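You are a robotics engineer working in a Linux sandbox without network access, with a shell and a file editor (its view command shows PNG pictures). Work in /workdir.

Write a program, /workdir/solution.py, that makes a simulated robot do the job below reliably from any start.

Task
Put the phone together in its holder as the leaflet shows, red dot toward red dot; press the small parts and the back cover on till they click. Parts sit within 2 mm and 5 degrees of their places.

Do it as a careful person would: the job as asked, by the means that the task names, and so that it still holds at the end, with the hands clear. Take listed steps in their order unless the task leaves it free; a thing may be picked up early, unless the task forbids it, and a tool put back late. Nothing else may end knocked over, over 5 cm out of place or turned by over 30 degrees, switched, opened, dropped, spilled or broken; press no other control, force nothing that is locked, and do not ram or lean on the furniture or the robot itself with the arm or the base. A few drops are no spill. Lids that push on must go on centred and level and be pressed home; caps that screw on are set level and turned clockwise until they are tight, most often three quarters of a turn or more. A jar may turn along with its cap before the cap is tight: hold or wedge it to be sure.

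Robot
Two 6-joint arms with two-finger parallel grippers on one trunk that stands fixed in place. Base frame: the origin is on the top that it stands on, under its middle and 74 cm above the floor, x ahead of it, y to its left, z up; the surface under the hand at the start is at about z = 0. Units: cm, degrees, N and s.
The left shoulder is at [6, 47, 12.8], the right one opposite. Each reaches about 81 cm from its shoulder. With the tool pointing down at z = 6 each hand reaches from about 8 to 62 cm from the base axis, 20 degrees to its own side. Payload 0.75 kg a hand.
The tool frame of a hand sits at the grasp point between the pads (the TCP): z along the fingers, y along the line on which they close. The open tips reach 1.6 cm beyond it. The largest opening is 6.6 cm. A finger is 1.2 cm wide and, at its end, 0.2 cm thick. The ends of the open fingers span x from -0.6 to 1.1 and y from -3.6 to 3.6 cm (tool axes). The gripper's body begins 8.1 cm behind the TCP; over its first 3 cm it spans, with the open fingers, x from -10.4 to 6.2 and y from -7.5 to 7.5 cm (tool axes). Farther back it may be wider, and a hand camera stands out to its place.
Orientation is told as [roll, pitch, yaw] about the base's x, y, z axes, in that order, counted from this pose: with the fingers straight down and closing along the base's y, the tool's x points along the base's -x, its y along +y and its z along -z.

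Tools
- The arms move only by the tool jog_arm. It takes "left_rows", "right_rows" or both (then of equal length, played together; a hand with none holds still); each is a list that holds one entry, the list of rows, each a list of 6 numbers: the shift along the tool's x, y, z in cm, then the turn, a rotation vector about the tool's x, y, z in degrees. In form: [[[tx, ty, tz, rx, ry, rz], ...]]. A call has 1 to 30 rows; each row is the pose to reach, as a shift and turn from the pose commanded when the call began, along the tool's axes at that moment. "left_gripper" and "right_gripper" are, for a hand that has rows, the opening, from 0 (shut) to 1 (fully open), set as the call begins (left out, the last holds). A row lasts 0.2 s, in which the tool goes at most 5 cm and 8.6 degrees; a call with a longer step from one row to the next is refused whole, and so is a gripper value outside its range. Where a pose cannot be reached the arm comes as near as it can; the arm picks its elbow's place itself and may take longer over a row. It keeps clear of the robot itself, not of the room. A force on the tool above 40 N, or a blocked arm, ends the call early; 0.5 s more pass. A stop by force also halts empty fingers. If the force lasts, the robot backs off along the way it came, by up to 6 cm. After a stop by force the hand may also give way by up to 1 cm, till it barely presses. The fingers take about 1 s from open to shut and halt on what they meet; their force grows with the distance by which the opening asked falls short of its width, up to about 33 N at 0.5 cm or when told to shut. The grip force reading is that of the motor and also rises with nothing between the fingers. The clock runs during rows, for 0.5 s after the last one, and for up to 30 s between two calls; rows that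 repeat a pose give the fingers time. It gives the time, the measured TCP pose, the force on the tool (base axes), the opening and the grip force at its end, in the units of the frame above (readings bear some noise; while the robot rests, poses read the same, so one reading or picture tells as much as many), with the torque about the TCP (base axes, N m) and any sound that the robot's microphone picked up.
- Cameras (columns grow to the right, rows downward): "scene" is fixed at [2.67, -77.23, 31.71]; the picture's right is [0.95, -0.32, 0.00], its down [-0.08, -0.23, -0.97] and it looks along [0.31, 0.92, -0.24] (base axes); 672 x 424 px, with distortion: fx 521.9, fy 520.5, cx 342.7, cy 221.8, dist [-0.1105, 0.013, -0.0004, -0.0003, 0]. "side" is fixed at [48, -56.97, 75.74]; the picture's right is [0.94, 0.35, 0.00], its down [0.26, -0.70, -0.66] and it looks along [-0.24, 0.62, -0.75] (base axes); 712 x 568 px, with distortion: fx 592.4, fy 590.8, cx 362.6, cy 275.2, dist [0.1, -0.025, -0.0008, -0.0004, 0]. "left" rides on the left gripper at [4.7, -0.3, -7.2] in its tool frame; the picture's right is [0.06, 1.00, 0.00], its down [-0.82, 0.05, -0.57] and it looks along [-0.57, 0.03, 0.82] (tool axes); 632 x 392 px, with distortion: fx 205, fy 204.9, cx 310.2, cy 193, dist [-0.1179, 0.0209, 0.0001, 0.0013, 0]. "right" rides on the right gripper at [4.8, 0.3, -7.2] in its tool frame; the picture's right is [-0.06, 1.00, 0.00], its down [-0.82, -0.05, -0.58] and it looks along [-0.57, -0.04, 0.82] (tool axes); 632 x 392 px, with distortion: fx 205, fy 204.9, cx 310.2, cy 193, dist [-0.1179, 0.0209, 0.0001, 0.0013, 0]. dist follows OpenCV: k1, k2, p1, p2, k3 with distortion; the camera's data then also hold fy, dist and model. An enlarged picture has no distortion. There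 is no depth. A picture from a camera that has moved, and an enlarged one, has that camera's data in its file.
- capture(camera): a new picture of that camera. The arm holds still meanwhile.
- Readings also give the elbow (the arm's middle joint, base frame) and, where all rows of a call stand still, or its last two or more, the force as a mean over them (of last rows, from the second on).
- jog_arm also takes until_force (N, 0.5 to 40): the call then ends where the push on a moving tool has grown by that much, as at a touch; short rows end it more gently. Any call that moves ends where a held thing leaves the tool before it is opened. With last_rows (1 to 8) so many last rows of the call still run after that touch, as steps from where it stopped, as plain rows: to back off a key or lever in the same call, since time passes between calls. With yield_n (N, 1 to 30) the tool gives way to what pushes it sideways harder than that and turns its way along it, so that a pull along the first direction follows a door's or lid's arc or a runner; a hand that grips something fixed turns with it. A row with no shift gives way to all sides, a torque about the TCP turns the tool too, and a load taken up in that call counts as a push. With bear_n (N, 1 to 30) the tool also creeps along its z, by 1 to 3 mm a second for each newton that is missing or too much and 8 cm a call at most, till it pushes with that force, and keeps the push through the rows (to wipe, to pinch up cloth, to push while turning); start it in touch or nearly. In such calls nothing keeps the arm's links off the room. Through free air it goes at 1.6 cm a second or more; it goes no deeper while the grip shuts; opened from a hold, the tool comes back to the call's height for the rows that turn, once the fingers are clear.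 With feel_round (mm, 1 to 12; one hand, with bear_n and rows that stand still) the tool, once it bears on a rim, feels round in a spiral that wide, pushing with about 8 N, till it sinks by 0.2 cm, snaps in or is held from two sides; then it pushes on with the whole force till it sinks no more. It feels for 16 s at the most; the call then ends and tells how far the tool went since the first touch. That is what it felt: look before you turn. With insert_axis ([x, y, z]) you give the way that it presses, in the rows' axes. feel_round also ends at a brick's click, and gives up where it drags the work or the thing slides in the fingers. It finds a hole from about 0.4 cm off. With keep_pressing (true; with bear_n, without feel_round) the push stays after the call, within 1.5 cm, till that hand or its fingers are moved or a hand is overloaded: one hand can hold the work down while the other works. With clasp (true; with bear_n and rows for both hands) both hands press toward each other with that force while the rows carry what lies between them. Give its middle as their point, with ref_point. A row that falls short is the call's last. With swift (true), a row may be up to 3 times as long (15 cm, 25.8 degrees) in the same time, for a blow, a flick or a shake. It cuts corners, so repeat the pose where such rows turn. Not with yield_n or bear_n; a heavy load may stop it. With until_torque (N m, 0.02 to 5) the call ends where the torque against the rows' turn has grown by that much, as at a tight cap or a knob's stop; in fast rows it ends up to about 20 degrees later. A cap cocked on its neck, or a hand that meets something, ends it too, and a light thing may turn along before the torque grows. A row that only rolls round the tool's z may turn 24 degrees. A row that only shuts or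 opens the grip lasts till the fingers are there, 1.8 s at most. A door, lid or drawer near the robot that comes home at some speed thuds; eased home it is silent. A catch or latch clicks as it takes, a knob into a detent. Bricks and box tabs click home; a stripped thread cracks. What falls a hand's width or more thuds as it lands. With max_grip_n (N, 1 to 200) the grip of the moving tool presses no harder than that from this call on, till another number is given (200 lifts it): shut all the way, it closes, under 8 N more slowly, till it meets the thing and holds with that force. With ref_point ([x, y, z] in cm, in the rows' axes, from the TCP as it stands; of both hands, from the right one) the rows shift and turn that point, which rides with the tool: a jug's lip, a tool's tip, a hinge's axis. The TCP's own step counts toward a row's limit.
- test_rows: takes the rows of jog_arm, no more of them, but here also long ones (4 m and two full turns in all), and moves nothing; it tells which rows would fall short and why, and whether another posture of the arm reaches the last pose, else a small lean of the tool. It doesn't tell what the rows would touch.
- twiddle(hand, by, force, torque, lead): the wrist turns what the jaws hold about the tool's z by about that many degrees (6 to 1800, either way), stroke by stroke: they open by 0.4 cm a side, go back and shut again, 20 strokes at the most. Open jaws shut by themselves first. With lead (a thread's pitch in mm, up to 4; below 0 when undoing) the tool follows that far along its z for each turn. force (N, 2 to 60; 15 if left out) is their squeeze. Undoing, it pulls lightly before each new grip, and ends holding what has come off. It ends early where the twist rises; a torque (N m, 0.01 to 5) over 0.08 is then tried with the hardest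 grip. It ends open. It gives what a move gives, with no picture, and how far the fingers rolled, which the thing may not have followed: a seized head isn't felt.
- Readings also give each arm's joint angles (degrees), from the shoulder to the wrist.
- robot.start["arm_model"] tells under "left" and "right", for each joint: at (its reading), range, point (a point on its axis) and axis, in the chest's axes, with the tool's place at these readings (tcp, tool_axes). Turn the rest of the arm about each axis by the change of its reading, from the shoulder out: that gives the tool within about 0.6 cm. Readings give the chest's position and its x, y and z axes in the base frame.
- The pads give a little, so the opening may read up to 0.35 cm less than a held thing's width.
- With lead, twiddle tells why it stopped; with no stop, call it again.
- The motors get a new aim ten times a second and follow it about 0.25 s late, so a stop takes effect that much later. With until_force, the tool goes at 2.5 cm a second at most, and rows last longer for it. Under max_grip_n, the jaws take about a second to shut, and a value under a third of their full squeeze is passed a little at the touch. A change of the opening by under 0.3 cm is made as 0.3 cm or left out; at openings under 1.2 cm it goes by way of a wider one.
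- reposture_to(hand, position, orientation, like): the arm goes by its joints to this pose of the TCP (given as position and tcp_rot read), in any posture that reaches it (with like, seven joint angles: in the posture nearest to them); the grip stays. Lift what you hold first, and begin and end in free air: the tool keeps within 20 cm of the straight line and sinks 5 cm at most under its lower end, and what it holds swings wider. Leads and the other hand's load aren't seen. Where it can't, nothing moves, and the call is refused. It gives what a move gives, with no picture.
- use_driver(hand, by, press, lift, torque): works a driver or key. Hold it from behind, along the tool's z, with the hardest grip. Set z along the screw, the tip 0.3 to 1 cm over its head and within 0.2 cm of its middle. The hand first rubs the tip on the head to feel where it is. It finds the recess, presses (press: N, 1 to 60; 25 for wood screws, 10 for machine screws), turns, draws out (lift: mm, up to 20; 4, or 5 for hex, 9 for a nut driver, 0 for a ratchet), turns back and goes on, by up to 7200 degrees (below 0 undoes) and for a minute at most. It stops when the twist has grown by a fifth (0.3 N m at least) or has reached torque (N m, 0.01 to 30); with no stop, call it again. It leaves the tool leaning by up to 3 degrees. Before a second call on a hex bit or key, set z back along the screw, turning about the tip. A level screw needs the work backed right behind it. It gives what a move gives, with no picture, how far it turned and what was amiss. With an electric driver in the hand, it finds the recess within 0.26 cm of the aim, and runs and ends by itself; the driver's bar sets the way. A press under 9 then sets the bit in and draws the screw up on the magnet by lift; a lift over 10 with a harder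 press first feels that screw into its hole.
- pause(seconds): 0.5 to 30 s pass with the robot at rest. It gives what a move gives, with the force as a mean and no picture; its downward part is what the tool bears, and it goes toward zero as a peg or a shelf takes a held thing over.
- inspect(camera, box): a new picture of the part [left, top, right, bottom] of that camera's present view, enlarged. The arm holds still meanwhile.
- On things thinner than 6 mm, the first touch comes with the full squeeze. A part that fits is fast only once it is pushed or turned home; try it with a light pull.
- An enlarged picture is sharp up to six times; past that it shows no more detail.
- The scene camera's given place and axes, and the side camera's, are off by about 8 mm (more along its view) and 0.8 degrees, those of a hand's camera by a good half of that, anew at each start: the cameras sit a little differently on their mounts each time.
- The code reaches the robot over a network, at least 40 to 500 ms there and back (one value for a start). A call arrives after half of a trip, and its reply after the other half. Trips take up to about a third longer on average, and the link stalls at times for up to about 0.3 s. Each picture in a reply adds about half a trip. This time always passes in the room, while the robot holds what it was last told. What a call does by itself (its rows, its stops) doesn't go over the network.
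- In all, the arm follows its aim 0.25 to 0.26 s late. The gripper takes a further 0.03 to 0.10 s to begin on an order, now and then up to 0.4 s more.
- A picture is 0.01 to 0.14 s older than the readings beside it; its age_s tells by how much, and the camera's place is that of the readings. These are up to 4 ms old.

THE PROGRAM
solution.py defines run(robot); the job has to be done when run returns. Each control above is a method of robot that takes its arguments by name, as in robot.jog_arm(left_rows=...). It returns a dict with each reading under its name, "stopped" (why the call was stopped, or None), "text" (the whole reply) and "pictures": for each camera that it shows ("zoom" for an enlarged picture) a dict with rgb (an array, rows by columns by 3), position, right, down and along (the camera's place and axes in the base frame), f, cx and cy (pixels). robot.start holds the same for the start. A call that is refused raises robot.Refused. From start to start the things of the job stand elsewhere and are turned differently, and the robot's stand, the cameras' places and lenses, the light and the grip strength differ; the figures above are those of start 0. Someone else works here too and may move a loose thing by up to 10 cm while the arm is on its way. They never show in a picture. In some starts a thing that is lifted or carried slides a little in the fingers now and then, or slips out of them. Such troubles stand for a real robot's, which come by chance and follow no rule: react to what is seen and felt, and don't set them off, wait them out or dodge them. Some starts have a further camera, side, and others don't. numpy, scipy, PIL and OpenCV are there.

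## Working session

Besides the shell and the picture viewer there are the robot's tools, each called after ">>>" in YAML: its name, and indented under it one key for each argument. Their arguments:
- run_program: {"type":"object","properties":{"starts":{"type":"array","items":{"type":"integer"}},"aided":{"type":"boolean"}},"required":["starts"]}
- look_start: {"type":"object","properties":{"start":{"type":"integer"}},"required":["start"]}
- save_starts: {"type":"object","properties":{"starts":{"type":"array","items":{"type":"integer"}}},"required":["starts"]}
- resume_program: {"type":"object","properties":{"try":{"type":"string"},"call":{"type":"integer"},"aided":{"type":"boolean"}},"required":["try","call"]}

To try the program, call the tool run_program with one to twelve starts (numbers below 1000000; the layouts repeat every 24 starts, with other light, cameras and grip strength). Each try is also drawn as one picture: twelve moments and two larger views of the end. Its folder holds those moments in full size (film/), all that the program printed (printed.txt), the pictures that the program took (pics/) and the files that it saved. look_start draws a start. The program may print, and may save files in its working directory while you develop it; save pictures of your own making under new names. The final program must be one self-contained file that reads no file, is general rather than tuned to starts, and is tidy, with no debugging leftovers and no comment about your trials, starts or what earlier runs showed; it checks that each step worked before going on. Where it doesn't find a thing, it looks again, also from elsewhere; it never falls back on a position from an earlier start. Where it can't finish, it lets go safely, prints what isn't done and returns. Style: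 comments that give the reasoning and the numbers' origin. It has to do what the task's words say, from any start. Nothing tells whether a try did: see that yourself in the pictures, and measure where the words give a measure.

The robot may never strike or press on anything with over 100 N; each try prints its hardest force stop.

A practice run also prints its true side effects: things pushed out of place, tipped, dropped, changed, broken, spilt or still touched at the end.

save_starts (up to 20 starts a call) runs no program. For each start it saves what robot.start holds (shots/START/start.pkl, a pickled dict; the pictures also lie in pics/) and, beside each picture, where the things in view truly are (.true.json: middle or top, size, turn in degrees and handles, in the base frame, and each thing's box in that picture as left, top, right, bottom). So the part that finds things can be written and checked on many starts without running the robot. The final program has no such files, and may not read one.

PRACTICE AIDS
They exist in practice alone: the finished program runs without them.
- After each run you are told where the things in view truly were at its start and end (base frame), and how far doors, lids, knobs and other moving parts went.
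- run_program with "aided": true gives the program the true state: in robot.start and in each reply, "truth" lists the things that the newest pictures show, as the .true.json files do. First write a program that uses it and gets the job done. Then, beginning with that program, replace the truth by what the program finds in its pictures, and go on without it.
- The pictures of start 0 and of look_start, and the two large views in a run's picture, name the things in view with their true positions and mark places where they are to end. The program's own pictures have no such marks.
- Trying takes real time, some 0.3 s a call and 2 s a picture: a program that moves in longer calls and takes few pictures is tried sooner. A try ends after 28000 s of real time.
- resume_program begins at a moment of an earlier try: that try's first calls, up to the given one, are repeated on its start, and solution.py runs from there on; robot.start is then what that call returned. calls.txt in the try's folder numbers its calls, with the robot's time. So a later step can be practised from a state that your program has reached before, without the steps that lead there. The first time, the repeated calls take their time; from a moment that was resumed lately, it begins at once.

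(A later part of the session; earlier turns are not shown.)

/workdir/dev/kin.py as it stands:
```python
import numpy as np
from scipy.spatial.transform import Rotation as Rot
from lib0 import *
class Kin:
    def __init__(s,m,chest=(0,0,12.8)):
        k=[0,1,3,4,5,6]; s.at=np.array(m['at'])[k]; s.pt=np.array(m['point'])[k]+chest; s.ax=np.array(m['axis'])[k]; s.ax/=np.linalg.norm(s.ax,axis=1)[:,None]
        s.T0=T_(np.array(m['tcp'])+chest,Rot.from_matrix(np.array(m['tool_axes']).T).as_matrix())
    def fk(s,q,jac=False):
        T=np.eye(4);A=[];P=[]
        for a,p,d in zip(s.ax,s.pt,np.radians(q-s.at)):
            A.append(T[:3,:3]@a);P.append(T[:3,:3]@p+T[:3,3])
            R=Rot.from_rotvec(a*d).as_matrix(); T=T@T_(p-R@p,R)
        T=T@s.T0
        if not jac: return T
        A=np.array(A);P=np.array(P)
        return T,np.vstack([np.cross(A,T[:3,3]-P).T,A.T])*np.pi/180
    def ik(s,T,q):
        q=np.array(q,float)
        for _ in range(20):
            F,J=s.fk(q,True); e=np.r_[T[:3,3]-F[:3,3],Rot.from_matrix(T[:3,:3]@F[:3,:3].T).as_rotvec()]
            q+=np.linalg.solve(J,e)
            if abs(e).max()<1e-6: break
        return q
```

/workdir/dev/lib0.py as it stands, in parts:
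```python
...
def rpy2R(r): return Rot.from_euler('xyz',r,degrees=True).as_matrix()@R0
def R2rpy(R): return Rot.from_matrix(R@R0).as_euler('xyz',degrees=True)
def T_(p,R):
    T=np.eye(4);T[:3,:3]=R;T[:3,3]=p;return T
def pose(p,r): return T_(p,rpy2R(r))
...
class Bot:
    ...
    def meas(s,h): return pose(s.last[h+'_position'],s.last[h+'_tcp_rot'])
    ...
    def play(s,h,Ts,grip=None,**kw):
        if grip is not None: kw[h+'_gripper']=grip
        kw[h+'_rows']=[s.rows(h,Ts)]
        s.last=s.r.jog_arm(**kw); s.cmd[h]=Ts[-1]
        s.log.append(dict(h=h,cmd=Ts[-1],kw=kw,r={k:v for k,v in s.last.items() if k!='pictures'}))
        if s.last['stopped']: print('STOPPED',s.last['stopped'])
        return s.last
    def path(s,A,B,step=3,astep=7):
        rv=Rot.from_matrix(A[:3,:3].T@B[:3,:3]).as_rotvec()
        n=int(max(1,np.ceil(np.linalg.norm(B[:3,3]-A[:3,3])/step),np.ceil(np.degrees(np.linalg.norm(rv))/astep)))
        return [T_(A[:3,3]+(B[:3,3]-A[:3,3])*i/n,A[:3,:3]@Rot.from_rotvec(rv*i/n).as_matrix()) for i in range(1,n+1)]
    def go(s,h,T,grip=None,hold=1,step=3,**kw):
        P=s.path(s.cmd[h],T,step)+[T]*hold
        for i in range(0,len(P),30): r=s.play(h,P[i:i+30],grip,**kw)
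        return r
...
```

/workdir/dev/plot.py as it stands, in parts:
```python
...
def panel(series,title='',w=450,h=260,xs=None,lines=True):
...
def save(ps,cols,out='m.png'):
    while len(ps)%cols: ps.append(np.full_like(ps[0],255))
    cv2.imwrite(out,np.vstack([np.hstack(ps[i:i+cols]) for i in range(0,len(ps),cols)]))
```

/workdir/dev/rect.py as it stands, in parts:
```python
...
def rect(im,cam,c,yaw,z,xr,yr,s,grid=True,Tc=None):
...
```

View /workdir/dev/m.png

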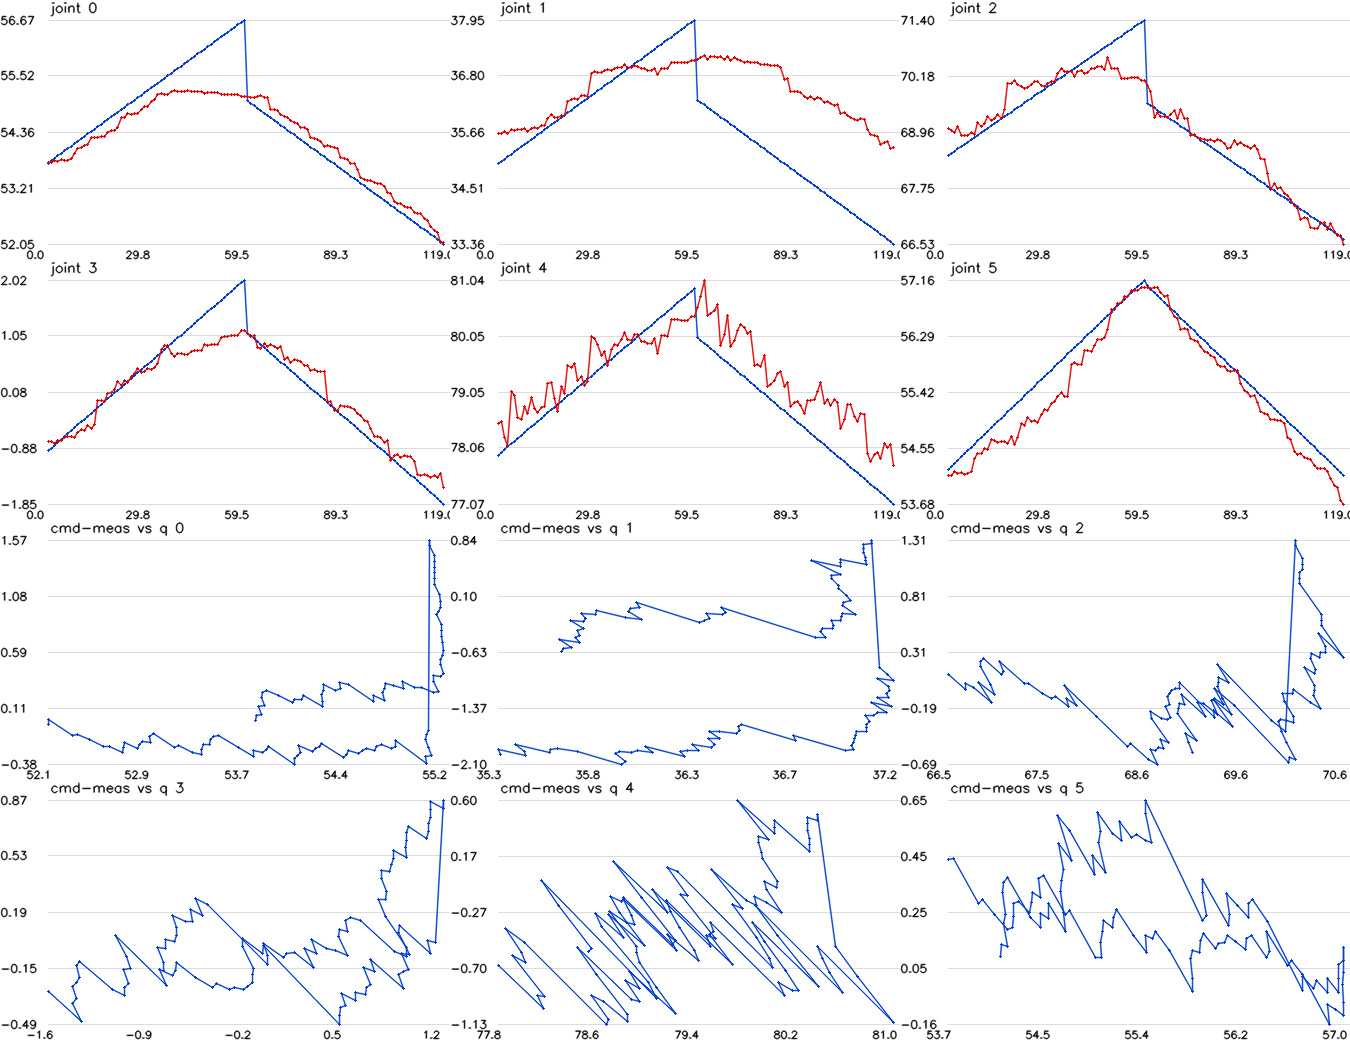

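```bash
cd /workdir/dev; cat > a3b.py <<'E'
import pickle,numpy as np,plot
from kin import *
np.set_printoptions(precision=2,suppress=True,linewidth=200,floatmode='fixed',sign=' ')
R=pickle.load(open('../runs/009_start0/rec.pkl','rb'))
K=Kin(pickle.load(open('../shots/0/start.pkl','rb'))['arm_model']['left'])
A=[r for r in R if r[0]=='ramp']
for i in list(range(0,30))+list(range(85,120)):
    r=A[i]; C=K.fk(r[2]); M=K.fk(r[3])
    print(i,f'{r[1]:.1f}',C[:3,3],M[:3,3],M[:3,3]-C[:3,3],R2rpy(M[:3,:3])-R2rpy(C[:3,:3]),r[4])
E
python3 a3b.py
```

```text
0 113.3 [ 36.31   6.25   7.02] [ 35.94   6.65   6.19] [-0.37  0.40 -0.83] [ 1.34  1.18 -0.03] [53.80 35.70 68.90 -0.80 78.60 54.20]
1 114.3 [ 36.23   6.25   6.95] [ 35.94   6.64   6.20] [-0.29  0.39 -0.75] [ 1.25  1.05 -0.04] [53.80 35.70 68.90 -0.80 78.60 54.20]
2 115.3 [ 36.16   6.25   6.88] [ 35.99   6.54   6.18] [-0.17  0.29 -0.70] [ 0.96  0.73 -0.05] [53.80 35.70 68.90 -0.80 78.20 54.20]
3 116.2 [ 36.08   6.25   6.82] [ 35.99   6.54   6.17] [-0.09  0.29 -0.65] [ 0.76  0.60 -0.07] [53.80 35.70 69.00 -0.80 78.20 54.20]
4 117.1 [ 36.00   6.25   6.75] [ 35.81   6.72   6.20] [-0.19  0.47 -0.55] [ 1.37  0.97 -0.08] [53.80 35.70 68.90 -0.70 79.10 54.20]
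5 118.0 [ 35.93   6.25   6.68] [ 35.82   6.70   6.21] [-0.11  0.45 -0.47] [ 1.18  0.85 -0.09] [53.80 35.70 68.90 -0.70 79.00 54.20]
6 119.0 [ 35.85   6.25   6.61] [ 35.89   6.59   6.18] [ 0.04  0.34 -0.43] [ 0.78  0.52 -0.11] [53.80 35.70 68.90 -0.70 78.60 54.20]
7 119.9 [ 35.77   6.26   6.54] [ 35.86   6.58   6.16] [ 0.09  0.32 -0.38] [ 0.69  0.40 -0.12] [53.80 35.70 68.90 -0.70 78.60 54.30]
8 120.8 [ 35.70   6.26   6.47] [ 35.76   6.59   6.16] [ 0.06  0.33 -0.31] [ 0.79  0.38 -0.04] [53.90 35.70 68.90 -0.70 78.80 54.30]
9 121.7 [ 35.62   6.26   6.41] [ 35.62   6.57   6.09] [-0.00  0.31 -0.32] [ 0.70  0.35 -0.05] [54.00 35.70 69.10 -0.60 78.70 54.50]
10 122.7 [ 35.54   6.26   6.34] [ 35.55   6.61   6.08] [ 0.01  0.35 -0.26] [ 0.80  0.43 -0.07] [54.00 35.70 69.10 -0.60 78.90 54.50]
11 123.6 [ 35.47   6.26   6.27] [ 35.54   6.55   6.04] [ 0.07  0.29 -0.23] [ 0.61  0.20 -0.08] [54.10 35.80 69.10 -0.60 78.80 54.50]
12 124.5 [ 35.39   6.27   6.20] [ 35.48   6.56   5.98] [ 0.09  0.29 -0.22] [ 0.51  0.18 -0.10] [54.10 35.80 69.20 -0.50 78.80 54.50]
13 125.5 [ 35.31   6.27   6.14] [ 35.39   6.50   5.96] [ 0.08  0.23 -0.18] [ 0.51  0.06 -0.11] [54.20 35.80 69.30 -0.50 78.80 54.60]
14 126.4 [ 35.24   6.27   6.07] [ 35.35   6.50   5.94] [ 0.11  0.23 -0.13] [ 0.42  0.03 -0.13] [54.20 35.80 69.30 -0.50 78.80 54.60]
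15 127.3 [ 35.16   6.28   6.00] [ 35.12   6.59   5.78] [-0.04  0.31 -0.22] [ 0.62  0.61 -0.04] [54.30 35.90 69.30 -0.10 79.30 54.60]
16 128.2 [ 35.08   6.28   5.94] [ 35.13   6.56   5.76] [ 0.05  0.28 -0.18] [ 0.52  0.49 -0.06] [54.30 36.00 69.30 -0.10 79.20 54.60]
17 129.1 [ 35.01   6.28   5.87] [ 35.14   6.56   5.71] [ 0.13  0.28 -0.16] [ 0.33  0.27 -0.08] [54.30 36.00 69.40 -0.10 78.90 54.60]
18 130.1 [ 34.93   6.29   5.80] [ 34.92   6.64   5.43] [-0.01  0.35 -0.37] [ 0.43  0.44 -0.19] [ 54.40  36.00  70.00   0.00  78.70  54.60]
19 131.0 [ 34.85   6.29   5.74] [ 34.79   6.75   5.40] [-0.06  0.46 -0.34] [ 0.73  0.62 -0.11] [ 54.40  36.00  70.00   0.10  79.10  54.70]
20 131.9 [ 34.77   6.29   5.67] [ 34.79   6.73   5.38] [ 0.02  0.44 -0.29] [ 0.53  0.50 -0.23] [ 54.40  36.00  70.00   0.10  79.10  54.70]
21 132.8 [ 34.70   6.30   5.60] [ 34.61   6.80   5.18] [-0.09  0.50 -0.42] [ 0.93  0.88 -0.14] [ 54.50  36.30  70.00   0.20  79.50  54.70]
22 133.8 [ 34.62   6.30   5.54] [ 34.51   6.69   5.18] [-0.11  0.39 -0.36] [ 0.83  0.66 -0.16] [ 54.60  36.30  69.90   0.20  79.50  54.90]
23 134.7 [ 34.54   6.31   5.47] [ 34.48   6.68   5.18] [-0.06  0.37 -0.29] [ 0.74  0.63 -0.18] [ 54.70  36.30  69.90   0.20  79.50  54.90]
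24 135.7 [ 34.46   6.31   5.41] [ 34.48   6.57   5.17] [ 0.02  0.26 -0.24] [ 0.44  0.31 -0.20] [ 54.70  36.40  69.90   0.20  79.30  55.00]
25 136.6 [ 34.39   6.32   5.34] [ 34.43   6.61   5.08] [ 0.04  0.29 -0.26] [ 0.44  0.39 -0.22] [ 54.80  36.40  69.90   0.30  79.40  55.00]
26 137.6 [ 34.31   6.32   5.28] [ 34.41   6.57   5.03] [ 0.10  0.25 -0.25] [ 0.24  0.27 -0.24] [ 54.80  36.40  70.00   0.40  79.30  55.00]
27 138.5 [ 34.23   6.33   5.21] [ 34.37   6.57   5.05] [ 0.14  0.24 -0.16] [ 0.14  0.25 -0.26] [ 54.80  36.50  70.00   0.40  79.30  55.00]
28 139.5 [ 34.16   6.33   5.15] [ 34.17   6.79   4.73] [ 0.01  0.46 -0.42] [ 1.04  0.73 -0.17] [ 54.80  36.90  70.00   0.40  80.10  55.10]
29 140.4 [ 34.08   6.34   5.08] [ 34.12   6.74   4.70] [ 0.04  0.40 -0.38] [ 0.94  0.61 -0.19] [ 54.90  36.90  70.00   0.40  80.00  55.10]
85 192.6 [ 35.93   6.27   7.03] [ 35.35   6.57   5.22] [-0.58  0.30 -1.81] [ 2.32  1.65 -0.30] [54.10 36.90 68.70 -0.10 79.30 55.80]
86 193.6 [ 36.00   6.27   7.10] [ 35.43   6.58   5.35] [-0.57  0.31 -1.75] [ 2.22  1.47 -0.28] [54.10 36.80 68.70 -0.20 79.20 55.80]
87 194.6 [ 36.08   6.27   7.17] [ 35.44   6.57   5.38] [-0.64  0.30 -1.79] [ 2.31  1.60 -0.27] [54.10 36.70 68.70 -0.20 79.20 55.80]
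88 195.4 [ 36.16   6.27   7.23] [ 35.66   6.52   5.58] [-0.50  0.25 -1.65] [ 1.81  1.42 -0.26] [53.80 36.50 68.70 -0.20 78.90 55.50]
89 196.4 [ 36.23   6.27   7.30] [ 35.68   6.53   5.62] [-0.55  0.26 -1.68] [ 1.91  1.54 -0.34] [53.80 36.50 68.70 -0.10 78.90 55.50]
90 197.3 [ 36.31   6.27   7.37] [ 35.70   6.54   5.63] [-0.61  0.27 -1.74] [ 2.01  1.67 -0.33] [53.80 36.50 68.70 -0.10 78.90 55.50]
91 198.2 [ 36.39   6.27   7.44] [ 35.79   6.54   5.67] [-0.60  0.27 -1.77] [ 2.00  1.69 -0.32] [53.70 36.40 68.70 -0.20 78.70 55.40]
92 199.2 [ 36.46   6.27   7.51] [ 35.81   6.53   5.70] [-0.65  0.26 -1.81] [ 2.00  1.72 -0.31] [53.70 36.40 68.60 -0.20 78.70 55.40]
93 200.1 [ 36.54   6.27   7.58] [ 35.90   6.63   5.79] [-0.64  0.36 -1.79] [ 2.19  1.84 -0.30] [53.60 36.40 68.50 -0.30 78.90 55.30]
94 201.0 [ 36.61   6.27   7.65] [ 36.07   6.65   5.84] [-0.54  0.38 -1.81] [ 2.19  1.86 -0.29] [53.50 36.40 68.40 -0.30 78.90 55.10]
95 201.9 [ 36.69   6.27   7.72] [ 36.13   6.68   5.90] [-0.56  0.41 -1.82] [ 2.29  1.89 -0.27] [53.40 36.40 68.30 -0.40 78.90 55.10]
96 202.8 [ 36.77   6.27   7.79] [ 36.21   6.62   6.03] [-0.56  0.35 -1.76] [ 2.28  1.91 -0.26] [53.40 36.30 68.10 -0.50 79.10 55.10]
97 203.7 [ 36.84   6.27   7.86] [ 36.31   6.56   6.21] [-0.53  0.29 -1.65] [ 2.28  1.84 -0.35] [53.40 36.30 67.80 -0.50 79.20 55.10]
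98 204.7 [ 36.92   6.28   7.93] [ 36.43   6.55   6.22] [-0.49  0.27 -1.71] [ 2.17  1.66 -0.34] [53.30 36.30 67.80 -0.70 78.90 55.00]
99 205.6 [ 36.99   6.28   8.00] [ 36.45   6.54   6.25] [-0.54  0.26 -1.75] [ 2.26  1.79 -0.33] [53.30 36.30 67.80 -0.70 78.90 55.00]
100 206.6 [ 37.07   6.28   8.07] [ 36.48   6.52   6.28] [-0.59  0.24 -1.79] [ 2.26  1.81 -0.32] [53.30 36.20 67.70 -0.70 78.80 55.00]
101 207.5 [ 37.15   6.28   8.14] [ 36.57   6.55   6.38] [-0.58  0.27 -1.76] [ 2.35  1.84 -0.31] [53.20 36.20 67.60 -0.70 78.90 54.90]
102 208.4 [ 37.22   6.28   8.21] [ 36.66   6.57   6.38] [-0.56  0.29 -1.83] [ 2.35  1.97 -0.40] [53.10 36.20 67.60 -0.80 78.90 54.80]
103 209.4 [ 37.30   6.29   8.28] [ 36.91   6.48   6.59] [-0.39  0.19 -1.69] [ 2.04  1.39 -0.49] [53.10 36.10 67.50 -1.10 78.40 54.70]
104 210.3 [ 37.37   6.29   8.35] [ 37.01   6.55   6.63] [-0.36  0.26 -1.72] [ 2.13  1.62 -0.49] [52.90 36.00 67.40 -1.00 78.50 54.50]
105 211.2 [ 37.45   6.29   8.43] [ 36.99   6.61   6.72] [-0.46  0.32 -1.71] [ 2.33  1.85 -0.48] [52.90 36.00 67.30 -1.00 78.80 54.40]
106 212.1 [ 37.52   6.29   8.50] [ 37.07   6.52   6.87] [-0.45  0.23 -1.63] [ 2.22  1.77 -0.47] [52.90 36.00 67.00 -1.00 78.90 54.40]
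107 213.1 [ 37.60   6.30   8.57] [ 37.14   6.50   6.90] [-0.46  0.20 -1.67] [ 2.11  1.80 -0.46] [52.90 36.00 67.00 -1.10 78.70 54.40]
108 213.9 [ 37.68   6.30   8.64] [ 37.19   6.48   6.93] [-0.49  0.18 -1.71] [ 2.10  1.83 -0.45] [52.80 35.90 67.00 -1.10 78.60 54.40]
109 214.9 [ 37.75   6.30   8.71] [ 37.22   6.46   6.98] [-0.53  0.16 -1.73] [ 2.20  1.95 -0.44] [52.80 35.90 66.90 -1.10 78.60 54.40]
110 215.8 [ 37.83   6.31   8.79] [ 37.33   6.52   7.01] [-0.50  0.21 -1.78] [ 2.29  1.98 -0.44] [52.70 35.90 66.90 -1.10 78.60 54.30]
111 216.8 [ 37.90   6.31   8.86] [ 37.55   6.36   7.20] [-0.35  0.05 -1.66] [ 1.78  1.41 -0.53] [52.70 35.70 66.90 -1.30 77.90 54.20]
112 217.7 [ 37.98   6.31   8.93] [ 37.57   6.36   7.23] [-0.41  0.05 -1.70] [ 1.77  1.44 -0.52] [52.70 35.60 66.90 -1.40 77.90 54.20]
113 218.6 [ 38.05   6.32   9.00] [ 37.60   6.46   7.24] [-0.45  0.14 -1.76] [ 1.96  1.66 -0.42] [52.60 35.60 66.90 -1.40 78.00 54.20]
114 219.6 [ 38.13   6.32   9.07] [ 37.68   6.44   7.33] [-0.45  0.12 -1.74] [ 1.95  1.69 -0.41] [52.50 35.50 66.90 -1.40 77.90 54.20]
115 220.5 [ 38.20   6.33   9.15] [ 37.76   6.51   7.41] [-0.44  0.18 -1.74] [ 1.94  1.72 -0.40] [52.40 35.40 66.90 -1.40 77.90 54.10]
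116 221.4 [ 38.28   6.33   9.22] [ 37.81   6.57   7.46] [-0.47  0.24 -1.76] [ 2.13  1.95 -0.40] [52.30 35.40 66.90 -1.40 78.10 53.90]
117 222.3 [ 38.35   6.34   9.29] [ 37.88   6.55   7.50] [-0.47  0.21 -1.79] [ 2.12  1.98 -0.39] [52.30 35.40 66.80 -1.40 78.00 53.90]
118 223.3 [ 38.43   6.34   9.37] [ 38.00   6.65   7.62] [-0.43  0.31 -1.75] [ 2.11  2.11 -0.39] [52.10 35.40 66.60 -1.40 78.20 53.70]
119 224.2 [ 38.50   6.35   9.44] [ 38.19   6.53   7.70] [-0.31  0.18 -1.74] [ 1.90  1.74 -0.48] [52.10 35.30 66.60 -1.60 77.70 53.70]
```

```bash
cd /workdir/dev; cat > a4.py <<'E'
import pickle,numpy as np
from kin import *
np.set_printoptions(precision=2,suppress=True,linewidth=200,floatmode='fixed',sign=' ')
for run in('006','007'):
  d=pickle.load(open(f'../runs/{run}_start0/data.pkl','rb'))
  for h in('left','right'):
    K=Kin(d['start']['arm_model'][h]); prev=d['start']
    C={k:pose(np.array(prev[h+'_position'])+[0,0,.5],[0,0,0]) for k in 'AB'}
    n=0; qp=K.at
    for l in d['log']:
        r=l['r']
        if l['h']==h:
            row=np.array(l['kw'][h+'_rows'][0][-1]); M=rpy2R(prev[h+'_tcp_rot'])
            q=K.ik(pose(r[h+'_position'],r[h+'_tcp_rot']),np.array(r[h+'_joint angles'])[[0,1,3,4,5,6]])
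            out=[]
            for k in 'AB':
                A=C[k][:3,:3] if k=='A' else M
                C[k]=T_(C[k][:3,3]+A@row[:3],Rot.from_rotvec(A@row[3:],degrees=True).as_matrix()@C[k][:3,:3])
                out.append(K.ik(C[k],q)-q)
            if abs(row).max()>.5: print(run,h[0],''.join('+' if x>.7 else '-' if x<-.7 else '.' for x in q-qp),*out)
            qp=q
        prev=r
E
python3 a4.py
```

```text
006 l ++-.-+ [ 0.36  0.22 -1.79 -0.02  0.03  0.77] [ 0.50 -0.35 -0.64 -0.02 -0.55  0.91]
006 l .++.-. [ 0.24 -0.31  0.59  0.05 -0.95  0.73] [ 0.39 -1.11  2.15  0.05 -1.72  0.87]
006 l .....- [ 0.22 -0.53 -0.01  0.11 -0.44 -0.21] [ 0.11 -0.81  0.69  0.74 -0.14 -0.47]
006 l .....- [ 0.15 -0.57 -0.03 -0.16 -0.41 -0.00] [ 0.18 -0.19 -0.47  0.13  1.28 -0.04]
006 l --+.-+ [-0.37 -0.47  0.18  0.19 -0.86  0.35] [-0.58 -0.72 -0.09  0.67  0.77 -0.02]
006 l -++.-- [ 0.02  0.57  0.51 -0.10 -1.29  0.57] [-0.25  0.06  0.46  0.38  0.39  0.06]
006 l .....+ [ 0.09  0.02  0.20  0.04 -0.72  0.67] [-0.60 -1.26  0.99  1.21 -0.33 -0.64]
006 l -+-..- [ 0.03  0.37 -0.39  0.14 -1.06  0.36] [-0.79 -0.39 -0.04  1.28 -0.36 -1.08]
006 l .....- [ 0.06 -0.11 -0.17  0.03 -0.53 -0.25] [-0.58  0.25 -1.22  0.82  2.33 -1.31]
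006 l ++-.++ [ 0.19 -0.13 -0.39  0.01 -0.76  0.29] [-0.67 -1.01  0.35  1.56 -0.76 -1.35]
006 l ++-.++ [ 0.25 -0.12 -0.84 -0.06 -0.39  0.58] [-0.45 -1.02  0.21  1.42 -0.82 -0.81]
006 l --+.+- [ 0.13 -0.82 -0.33  0.01 -0.42  0.34] [-1.28 -0.64 -1.33  1.58  0.60 -1.10]
006 r --+.-- [-0.52 -0.74 -0.12 -0.09  0.01 -0.12] [-0.65 -0.58 -0.95 -0.09  0.68 -0.24]
006 r ++-.-+ [ 0.07 -0.69  0.09 -0.04 -0.81  0.29] [ 0.22 -1.21  0.59  0.04 -0.83  0.41]
006 r --+.-- [-0.32 -1.85  0.87 -0.06 -0.65 -0.08] [-0.19 -2.48  1.16  0.03 -0.35  0.01]
006 r -+-.+- [-0.24 -0.12 -0.95 -0.11 -0.15  0.01] [-0.13 -0.65 -0.53 -0.02 -0.06  0.09]
006 r --+.-- [-0.16 -1.53  0.57 -0.13 -0.56  0.02] [-0.12 -2.16  0.74 -0.03 -0.11  0.00]
006 r +-+.-+ [ 0.47 -1.17  0.28 -0.12 -0.45  0.64] [ 0.52 -1.96  0.30 -0.02  0.30  0.64]
006 r +-+.-+ [ 1.06 -1.05  0.90 -0.12 -0.74  1.23] [ 1.11 -2.24  0.60 -0.02  0.73  1.22]
006 r ++-.++ [ 0.59  0.20 -0.92 -0.07 -0.35  0.83] [ 0.76 -0.67 -0.97  0.01  0.53  0.96]
006 r ---.+- [ 0.06 -0.88 -0.37 -0.11 -0.58  0.67] [ 0.38 -0.74 -1.97 -0.12  0.82  0.99]
007 l --+.-- [-0.10 -0.58  0.51  0.06 -0.63  0.07] [-0.65 -1.14 -0.36  0.06  0.79 -0.47]
007 l ++-.++ [ 0.11 -0.06 -0.71  0.10 -0.48  0.41] [ 0.02 -0.68 -1.23  0.10  0.67  0.32]
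007 l .++.-. [-0.21  0.09 -0.34  0.05 -0.20 -0.02] [-0.31 -1.19  0.27  0.05  0.48 -0.13]
007 r --+.+- [-0.31 -0.65  0.14 -0.05 -0.40  0.08] [-0.08  0.12 -1.60 -0.05  0.57  0.30]
007 r .....+ [-0.13 -0.60  0.18  0.02 -0.29  0.47] [ 0.66  0.30 -1.65 -0.52  0.84  1.13]
007 r .....- [ 0.03 -0.78  0.23  0.09 -0.22 -0.16] [-0.30  0.13 -1.60  0.61  0.92 -0.36]
007 r .....- [ 0.06 -0.82  0.31 -0.03 -0.22  0.26] [-0.48  0.43 -1.73  0.69  1.32 -0.11]
007 r +++.-+ [ 0.01  0.08  0.63  0.01 -0.91  0.60] [ 0.31 -0.35 -0.20 -0.07  0.41  0.94]
007 r +--.++ [ 0.66 -0.65 -0.40  0.04 -0.30  0.76] [ 0.82 -0.49 -1.66 -0.01  0.87  0.92]
```

```bash
cd /workdir/dev; cat > e4.py <<'E'
def run(robot):
    b=Bot(robot); K=Kin(robot.start['arm_model']['left'])
    b.go('right',pose([30,-40,20],[0,0,0]))
    b.go('left',pose([33,5,14],[0,0,0]))
    J=lambda:np.array(b.last['left_joint angles'])[[0,1,3,4,5,6]]
    qm=lambda:K.ik(b.meas('left'),J())
    rec=[]
    def cmd(Ts,tag,**kw):
        b.play('left',Ts,**kw); rec.append((tag,b.last['time_s'],K.ik(Ts[-1],J()),qm(),J(),b.last['left_position'],b.last['left_contact_force']))
    P=lambda x,y,z:pose([33+x,5+y,14+z],[0,0,0])
    for i in range(15): cmd([P(0,0,0)],'same')
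    for i in range(15): cmd([P(0,0,.001*(i%2))],'tiny')
    for i in range(15): cmd([P(0,0,.02*(i%2))],'small.02')
    for i in range(15): cmd([P(0,0,.1*(i%2))],'small.1')
    for i in range(15): cmd([P(0,0,.1*(j%2)) for j in range(1,11)],'small.1x10')
    for i in range(12): cmd([P(0,0,3),P(0,0,3),P(0,0,0)],'fast3')
    for i in range(12): cmd([P(0,0,3),P(0,0,3)]+[P(0,0,z) for z in np.linspace(3,0,25)],'slow3')
    for i in range(12): cmd([P(0,0,3),P(0,0,3)]+[P(0,0,z) for z in 3*np.linspace(1,0,25)**3],'ease3')
    for i in range(12): cmd([P(0,0,0)@T_([0,0,0],Rot.from_rotvec([0,0,.2*(i%2)],degrees=True).as_matrix())],'yaw')
    for i in range(12): cmd([P(0,0,0)@T_([0,0,0],Rot.from_rotvec([0,.2*(i%2),0],degrees=True).as_matrix())],'pitch')
    for i in range(30): cmd([P(0,0,-.02*i)],'ramp.02')
    for i in range(30): cmd([P(0,0,-.6-.1*i)],'ramp.1')
    pickle.dump(rec,open('rec.pkl','wb'))
E
cat > mk.sh <<'E'
cd /workdir/dev; (cat lib0.py; sed '/^from lib0/d' kin.py; cat $1) > ../solution.py
E
sh mk.sh e4.py
```

```text
(no output)
```

>>> run_program:
  starts: [0]

```text
start 0: the program ran to its end; ended at 341 s after 197 calls; force stops 0; side effects: none; picture: runs/010_start0/film.png
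truly, at the start (base frame, cm): phone frame middle [28.1, 29.3, 1.8], turned -79.0 degrees; main board middle [36.6, 37.7, 1.5], turned -79.0 degrees; charging board middle [33.8, -10.2, 1.6], turned -84.0 degrees; phone battery middle [25.6, -30.5, 1.6], turned -84.0 degrees; large camera middle [38.1, 30.3, 1.6], turned -79.0 degrees; small camera middle [39.1, 24.8, 1.6], turned -79.0 degrees; loudspeaker middle [32.0, -15.8, 1.6], turned -84.0 degrees; vibration motor middle [36.8, -15.3, 1.6], turned -84.0 degrees; board shield middle [37.8, -25.9, 1.4], turned -84.0 degrees; connector strip middle [33.0, -26.3, 1.3], turned -84.0 degrees; back cover middle [24.2, -16.8, 1.5], turned -84.0 degrees; blue parts board middle [30.3, -21.4, 0.7], turned -84.0 degrees; blue parts board middle [33.2, 30.4, 0.7], turned -79.0 degrees; leaflet middle [62.0, 4.0, 13.3], turned -87.0 degrees
truly, at the end (base frame, cm): phone frame middle [28.1, 29.3, 1.8], turned -79.0 degrees; main board middle [36.6, 37.7, 1.5], turned -79.0 degrees; charging board middle [33.8, -10.2, 1.6], turned -84.0 degrees; phone battery middle [25.6, -30.5, 1.6], turned -84.0 degrees; large camera middle [38.1, 30.3, 1.6], turned -79.0 degrees; small camera middle [39.1, 24.8, 1.6], turned -79.0 degrees; loudspeaker middle [32.0, -15.8, 1.6], turned -84.0 degrees; vibration motor middle [36.8, -15.3, 1.6], turned -84.0 degrees; board shield middle [37.8, -25.9, 1.4], turned -84.0 degrees; connector strip middle [33.0, -26.3, 1.3], turned -84.0 degrees; back cover middle [24.2, -16.8, 1.5], turned -84.0 degrees; blue parts board middle [30.3, -21.4, 0.7], turned -84.0 degrees; blue parts board middle [33.2, 30.4, 0.7], turned -79.0 degrees; leaflet middle [62.0, 4.0, 13.3], turned -87.0 degrees
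```

```bash
cd /workdir/dev; cat > a5.py <<'E'
import pickle,numpy as np,plot,sys
np.set_printoptions(precision=2,suppress=True,linewidth=200,floatmode='fixed',sign=' ')
R=pickle.load(open(f'../runs/{sys.argv[1]}/rec.pkl','rb'))
tags=list(dict.fromkeys(r[0] for r in R))
for t in tags:
    A=[r for r in R if r[0]==t]; Q=np.array([r[3] for r in A]); C=np.array([r[2] for r in A]); P=np.array([r[5] for r in A])
    print(f'{t:11s}',[r[0] for r in R].index(t),'mean c-m',(C-Q).mean(0),'std dq',np.diff(Q,axis=0).std(0),'std dp',np.diff(P,axis=0).std(0))
C=np.array([r[2] for r in R]); Q=np.array([r[3] for r in R]); P=np.array([r[5] for r in R])
plot.save([plot.panel([(C-Q)[:,i]],f'cmd-meas {i}',w=650,h=200) for i in range(6)]+[plot.panel([P[:,i]],'xyz'[i],w=650,h=200) for i in range(2)],2)
E
python3 a5.py 010_start0
```

```text
same        0 mean c-m [ 0.35  0.01 -1.31  0.01 -0.07  0.76] std dq [ 0.01  0.03  0.05  0.01  0.06  0.01] std dp [ 0.01  0.00  0.00]
tiny        15 mean c-m [ 0.34 -0.15 -1.08  0.02 -0.07  0.74] std dq [ 0.00  0.01  0.02  0.00  0.01  0.00] std dp [ 0.00  0.00  0.00]
small.02    30 mean c-m [ 0.27 -0.29 -0.67  0.03 -0.38  0.51] std dq [ 0.02  0.03  0.07  0.04  0.09  0.04] std dp [ 0.01  0.01  0.03]
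small.1     45 mean c-m [ 0.18 -0.52 -0.25  0.03 -0.60  0.45] std dq [ 0.02  0.05  0.07  0.03  0.10  0.04] std dp [ 0.03  0.04  0.01]
small.1x10  60 mean c-m [ 0.06 -0.69  0.02  0.05 -0.67  0.35] std dq [ 0.02  0.04  0.12  0.04  0.17  0.02] std dp [ 0.04  0.06  0.04]
fast3       75 mean c-m [-0.02 -0.87  0.62  0.05 -0.91  0.29] std dq [ 0.03  0.06  0.56  0.06  0.24  0.03] std dp [ 0.08  0.12  0.29]
slow3       87 mean c-m [-0.05 -0.83  0.41  0.06 -0.66  0.25] std dq [ 0.02  0.05  0.25  0.03  0.16  0.02] std dp [ 0.03  0.06  0.14]
ease3       99 mean c-m [-0.05 -0.82  0.28  0.03 -0.65  0.25] std dq [ 0.01  0.06  0.14  0.02  0.12  0.02] std dp [ 0.02  0.03  0.08]
yaw         111 mean c-m [-0.06 -0.88  0.32  0.07 -0.66  0.14] std dq [ 0.01  0.02  0.04  0.03  0.04  0.02] std dp [ 0.01  0.01  0.01]
pitch       123 mean c-m [-0.07 -0.83 -0.02  0.00 -0.48  0.24] std dq [ 0.02  0.05  0.11  0.04  0.12  0.02] std dp [ 0.02  0.01  0.03]
ramp.02     135 mean c-m [ 0.00 -0.82  0.13 -0.12 -0.56  0.32] std dq [ 0.02  0.03  0.04  0.03  0.05  0.02] std dp [ 0.01  0.01  0.02]
ramp.1      165 mean c-m [ 0.03 -0.48  0.25 -0.14 -0.66  0.36] std dq [ 0.02  0.04  0.14  0.05  0.13  0.03] std dp [ 0.02  0.04  0.07]
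```

View /workdir/dev/m.png

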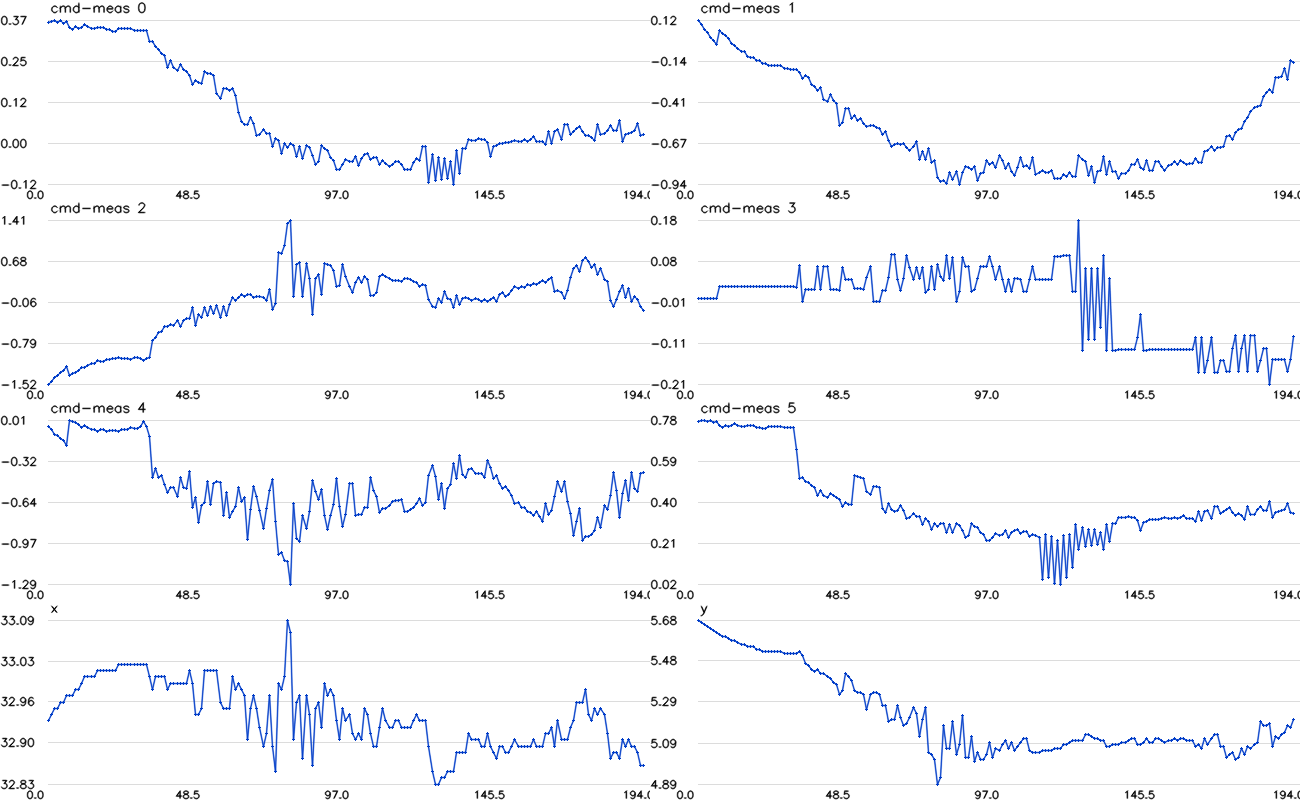

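```bash
cd /workdir/dev; cat > a6.py <<'E'
import pickle,sys; from kin import *; import plot
np.set_printoptions(precision=2,suppress=True,linewidth=200)
d=pickle.load(open('../runs/007_start0/data.pkl','rb'))
K=Kin(d['start']['arm_model']['left'])
L=d['log'][-145:]
Q=[];C=[];W=[]
for l in L:
    r=l['r']; q=np.array(r['left_joint angles'])[[0,1,3,4,5,6]]; M=pose(r['left_position'],r['left_tcp_rot'])
    q=K.ik(M,q);Q.append(q); C.append(K.ik(l['cmd'],q)); J=K.fk(q,True)[1]*180/np.pi
    W.append(J.T@np.r_[np.array(r['left_contact_force'])/100,r['left_torque']])
Q,C,W=map(np.array,(Q,C,W))
for i in range(6):
    p=np.polyfit((C-Q)[:,i],W[:,i],1); print(i,p,'res',(W[:,i]-np.polyval(p,(C-Q)[:,i])).std())
plot.save([plot.panel([W[:,i]],f'torque {i}') for i in range(6)]+[plot.panel([W[:,i]],f'torque vs c-m {i}',xs=(C-Q)[:,i],lines=False) for i in range(6)],3)
E
python3 a6.py
```

```text
0 [-0.32 -0.03] res 0.2509209144298517
1 [-0.02  0.03] res 0.5156858723069789
2 [-2.22 -0.99] res 0.6184087751812718
3 [-0.22  0.04] res 0.10885365438723074
4 [1.57 0.37] res 0.7570480629689585
5 [-0.16  0.02] res 0.02619806214584721
```

View /workdir/dev/m.png

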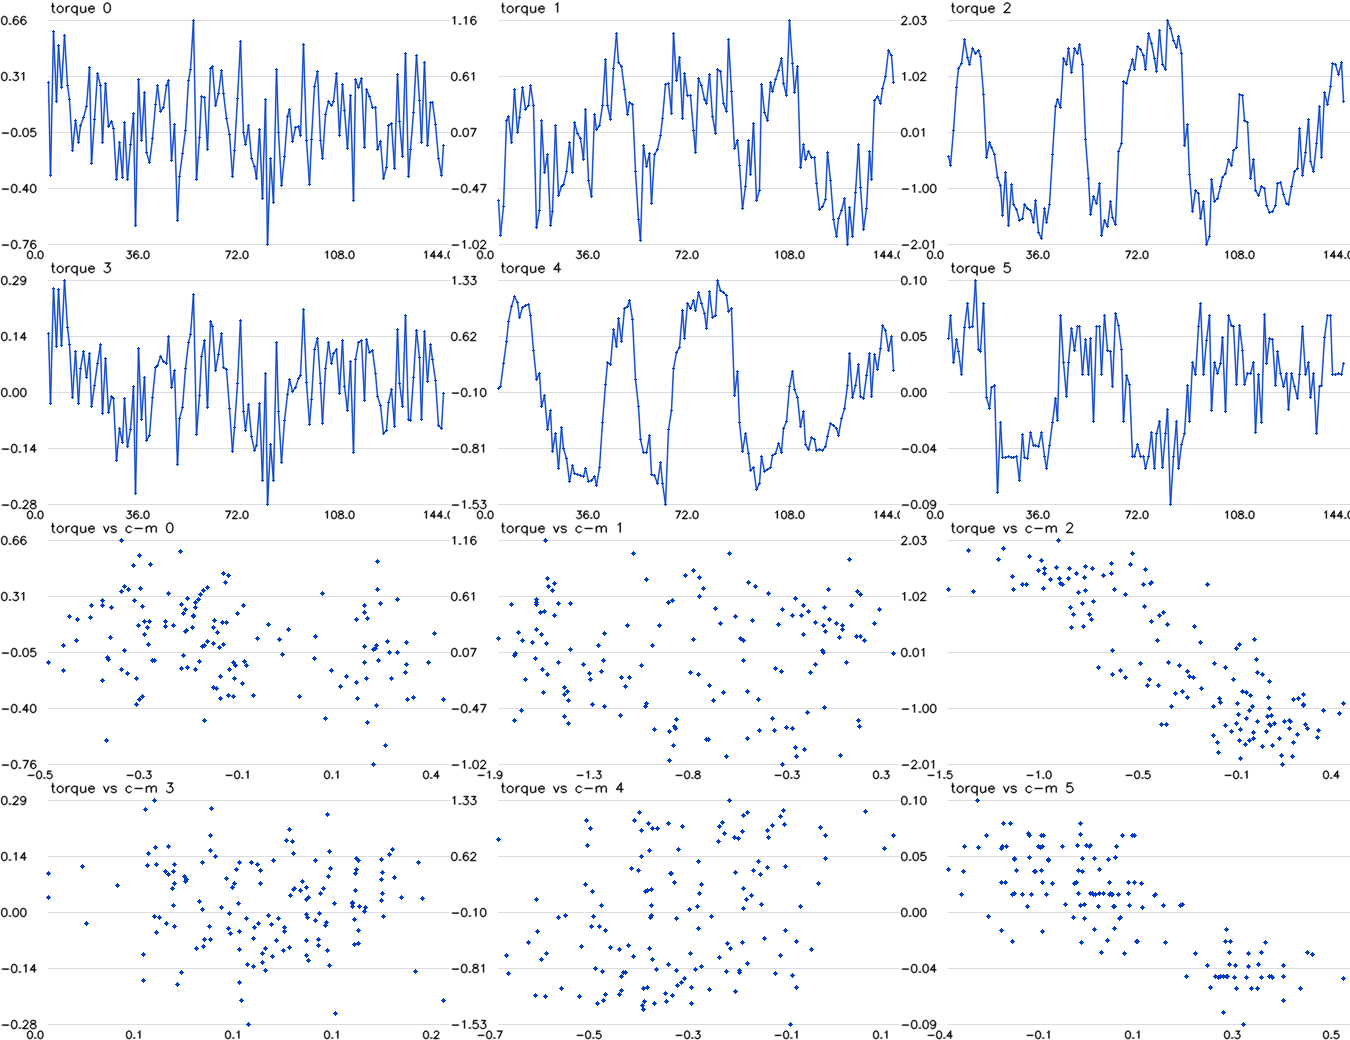

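```bash
cd /workdir/dev; cat > e5.py <<'E'
def run(robot):
    b=Bot(robot); K=Kin(robot.start['arm_model']['left'])
    b.go('right',pose([30,-40,20],[0,0,0]))
    b.go('left',pose([33,5,14],[0,0,0]),step=1)
    J=lambda:np.array(b.last['left_joint angles'])[[0,1,3,4,5,6]]
    qm=lambda:K.ik(b.meas('left'),J())
    rec=[]
    def cmd(qs,tag,**kw):
        b.play('left',[K.fk(q) for q in qs],**kw); rec.append((tag,b.last['time_s'],qs[-1],qm(),J(),b.last['left_position'],b.last['left_contact_force']))
    q0=K.ik(b.cmd['left'],J()); E=np.eye(6)
    for i in range(8): cmd([q0+.05*(k%2)*np.ones(6) for k in range(1,31)],'settle')
    for j in range(6):
        for a in(.01,.1):
            for i in range(14): cmd([q0+a*(i%2)*E[j]],f'j{j} {a}')
    for a in (.002,.01,.05,.2):
        for i in range(20): cmd([q0+a*(i%2)*np.ones(6)],f'all {a}')
    for a in (.05,):
        for i in range(20): cmd([q0+a*i*np.ones(6)*[1,-1,1,1,1,1]],f'ramp {a}')
    pickle.dump(rec,open('rec.pkl','wb'))
E
sh mk.sh e5.py
```

```text
(no output)
```

>>> run_program:
  starts: [0]

```text
start 0: the program ran to its end; ended at 308 s after 278 calls; force stops 0; side effects: none; picture: runs/011_start0/film.png
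truly, at the start (base frame, cm): phone frame middle [28.1, 29.3, 1.8], turned -79.0 degrees; main board middle [36.6, 37.7, 1.5], turned -79.0 degrees; charging board middle [33.8, -10.2, 1.6], turned -84.0 degrees; phone battery middle [25.6, -30.5, 1.6], turned -84.0 degrees; large camera middle [38.1, 30.3, 1.6], turned -79.0 degrees; small camera middle [39.1, 24.8, 1.6], turned -79.0 degrees; loudspeaker middle [32.0, -15.8, 1.6], turned -84.0 degrees; vibration motor middle [36.8, -15.3, 1.6], turned -84.0 degrees; board shield middle [37.8, -25.9, 1.4], turned -84.0 degrees; connector strip middle [33.0, -26.3, 1.3], turned -84.0 degrees; back cover middle [24.2, -16.8, 1.5], turned -84.0 degrees; blue parts board middle [30.3, -21.4, 0.7], turned -84.0 degrees; blue parts board middle [33.2, 30.4, 0.7], turned -79.0 degrees; leaflet middle [62.0, 4.0, 13.3], turned -87.0 degrees
truly, at the end (base frame, cm): phone frame middle [28.1, 29.3, 1.8], turned -79.0 degrees; main board middle [36.6, 37.7, 1.5], turned -79.0 degrees; charging board middle [33.8, -10.2, 1.6], turned -84.0 degrees; phone battery middle [25.6, -30.5, 1.6], turned -84.0 degrees; large camera middle [38.1, 30.3, 1.6], turned -79.0 degrees; small camera middle [39.1, 24.8, 1.6], turned -79.0 degrees; loudspeaker middle [32.0, -15.8, 1.6], turned -84.0 degrees; vibration motor middle [36.8, -15.3, 1.6], turned -84.0 degrees; board shield middle [37.8, -25.9, 1.4], turned -84.0 degrees; connector strip middle [33.0, -26.3, 1.3], turned -84.0 degrees; back cover middle [24.2, -16.8, 1.5], turned -84.0 degrees; blue parts board middle [30.3, -21.4, 0.7], turned -84.0 degrees; blue parts board middle [33.2, 30.4, 0.7], turned -79.0 degrees; leaflet middle [62.0, 4.0, 13.3], turned -87.0 degrees
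```

```bash
cd /workdir/dev; python3 a5.py 011_start0
```

```text
settle      0 mean c-m [ 0.02 -0.66 -0.20  0.02 -0.52  0.26] std dq [ 0.03  0.03  0.10  0.04  0.12  0.05] std dp [ 0.03  0.03  0.04]
j0 0.01     8 mean c-m [-0.01 -0.76 -0.14  0.05 -0.52  0.29] std dq [ 0.01  0.02  0.03  0.04  0.05  0.02] std dp [ 0.01  0.01  0.01]
j0 0.1      22 mean c-m [ 0.03 -0.78 -0.05  0.01 -0.65  0.27] std dq [ 0.01  0.02  0.03  0.01  0.03  0.03] std dp [ 0.00  0.00  0.01]
j1 0.01     36 mean c-m [-0.05 -0.78 -0.04  0.02 -0.59  0.16] std dq [ 0.02  0.02  0.04  0.04  0.10  0.02] std dp [ 0.02  0.02  0.00]
j1 0.1      50 mean c-m [-0.02 -0.78 -0.02  0.01 -0.57  0.19] std dq [ 0.01  0.03  0.05  0.02  0.08  0.01] std dp [ 0.01  0.02  0.01]
j2 0.01     64 mean c-m [-0.03 -0.80 -0.03  0.06 -0.64  0.17] std dq [ 0.03  0.03  0.07  0.04  0.12  0.03] std dp [ 0.02  0.01  0.01]
j2 0.1      78 mean c-m [-0.05 -0.87  0.13  0.04 -0.56  0.21] std dq [ 0.02  0.03  0.05  0.04  0.07  0.08] std dp [ 0.01  0.02  0.01]
j3 0.01     92 mean c-m [-0.06 -0.86 -0.05  0.05 -0.55  0.23] std dq [ 0.01  0.04  0.08  0.03  0.07  0.02] std dp [ 0.01  0.02  0.01]
j3 0.1      106 mean c-m [-0.06 -0.81 -0.11  0.10 -0.54  0.24] std dq [ 0.01  0.02  0.04  0.03  0.04  0.01] std dp [ 0.00  0.00  0.00]
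j4 0.01     120 mean c-m [-0.05 -0.84 -0.03  0.05 -0.56  0.24] std dq [ 0.01  0.04  0.06  0.02  0.09  0.04] std dp [ 0.02  0.03  0.01]
j4 0.1      134 mean c-m [-0.05 -0.84 -0.11  0.05 -0.37  0.26] std dq [ 0.01  0.03  0.05  0.02  0.08  0.01] std dp [ 0.01  0.01  0.01]
j5 0.01     148 mean c-m [-0.04 -0.84 -0.07  0.05 -0.61  0.19] std dq [ 0.01  0.04  0.06  0.02  0.08  0.04] std dp [ 0.01  0.01  0.02]
j5 0.1      162 mean c-m [-0.02 -0.87  0.10  0.03 -0.64  0.26] std dq [ 0.01  0.02  0.05  0.02  0.08  0.06] std dp [ 0.02  0.02  0.01]
all 0.002   176 mean c-m [-0.00 -0.86  0.16  0.05 -0.74  0.20] std dq [ 0.01  0.02  0.04  0.02  0.04  0.01] std dp [ 0.00  0.00  0.01]
all 0.01    196 mean c-m [ 0.01 -0.88  0.11  0.05 -0.55  0.22] std dq [ 0.01  0.03  0.05  0.03  0.06  0.01] std dp [ 0.02  0.02  0.01]
all 0.05    216 mean c-m [ 0.03 -0.81 -0.11  0.08 -0.50  0.25] std dq [ 0.01  0.02  0.05  0.03  0.09  0.04] std dp [ 0.02  0.03  0.02]
all 0.2     236 mean c-m [ 0.03 -0.75 -0.10 -0.10 -0.48  0.26] std dq [ 0.03  0.04  0.08  0.13  0.17  0.04] std dp [ 0.05  0.07  0.03]
ramp 0.05   256 mean c-m [ 0.22 -1.29  0.13  0.05 -0.47  0.42] std dq [ 0.06  0.05  0.10  0.05  0.20  0.06] std dp [ 0.05  0.06  0.04]
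```

```bash
cd /workdir; python3 - <<'E'
import sys; sys.path.insert(0,'dev')
from rect import *
L=lambda n:(np.array(Image.open(f'runs/005_start2/pics/{n}_zoom.png'))[...,:3],json.load(open(f'runs/005_start2/pics/{n}_zoom.json')))
a=rect(*L('011'),(24.5,-23.8),-115,1.6,(-14,14),(-11,11),50)
Image.fromarray(a).save('dev/m.png')
E
```

```text
(no output)
```

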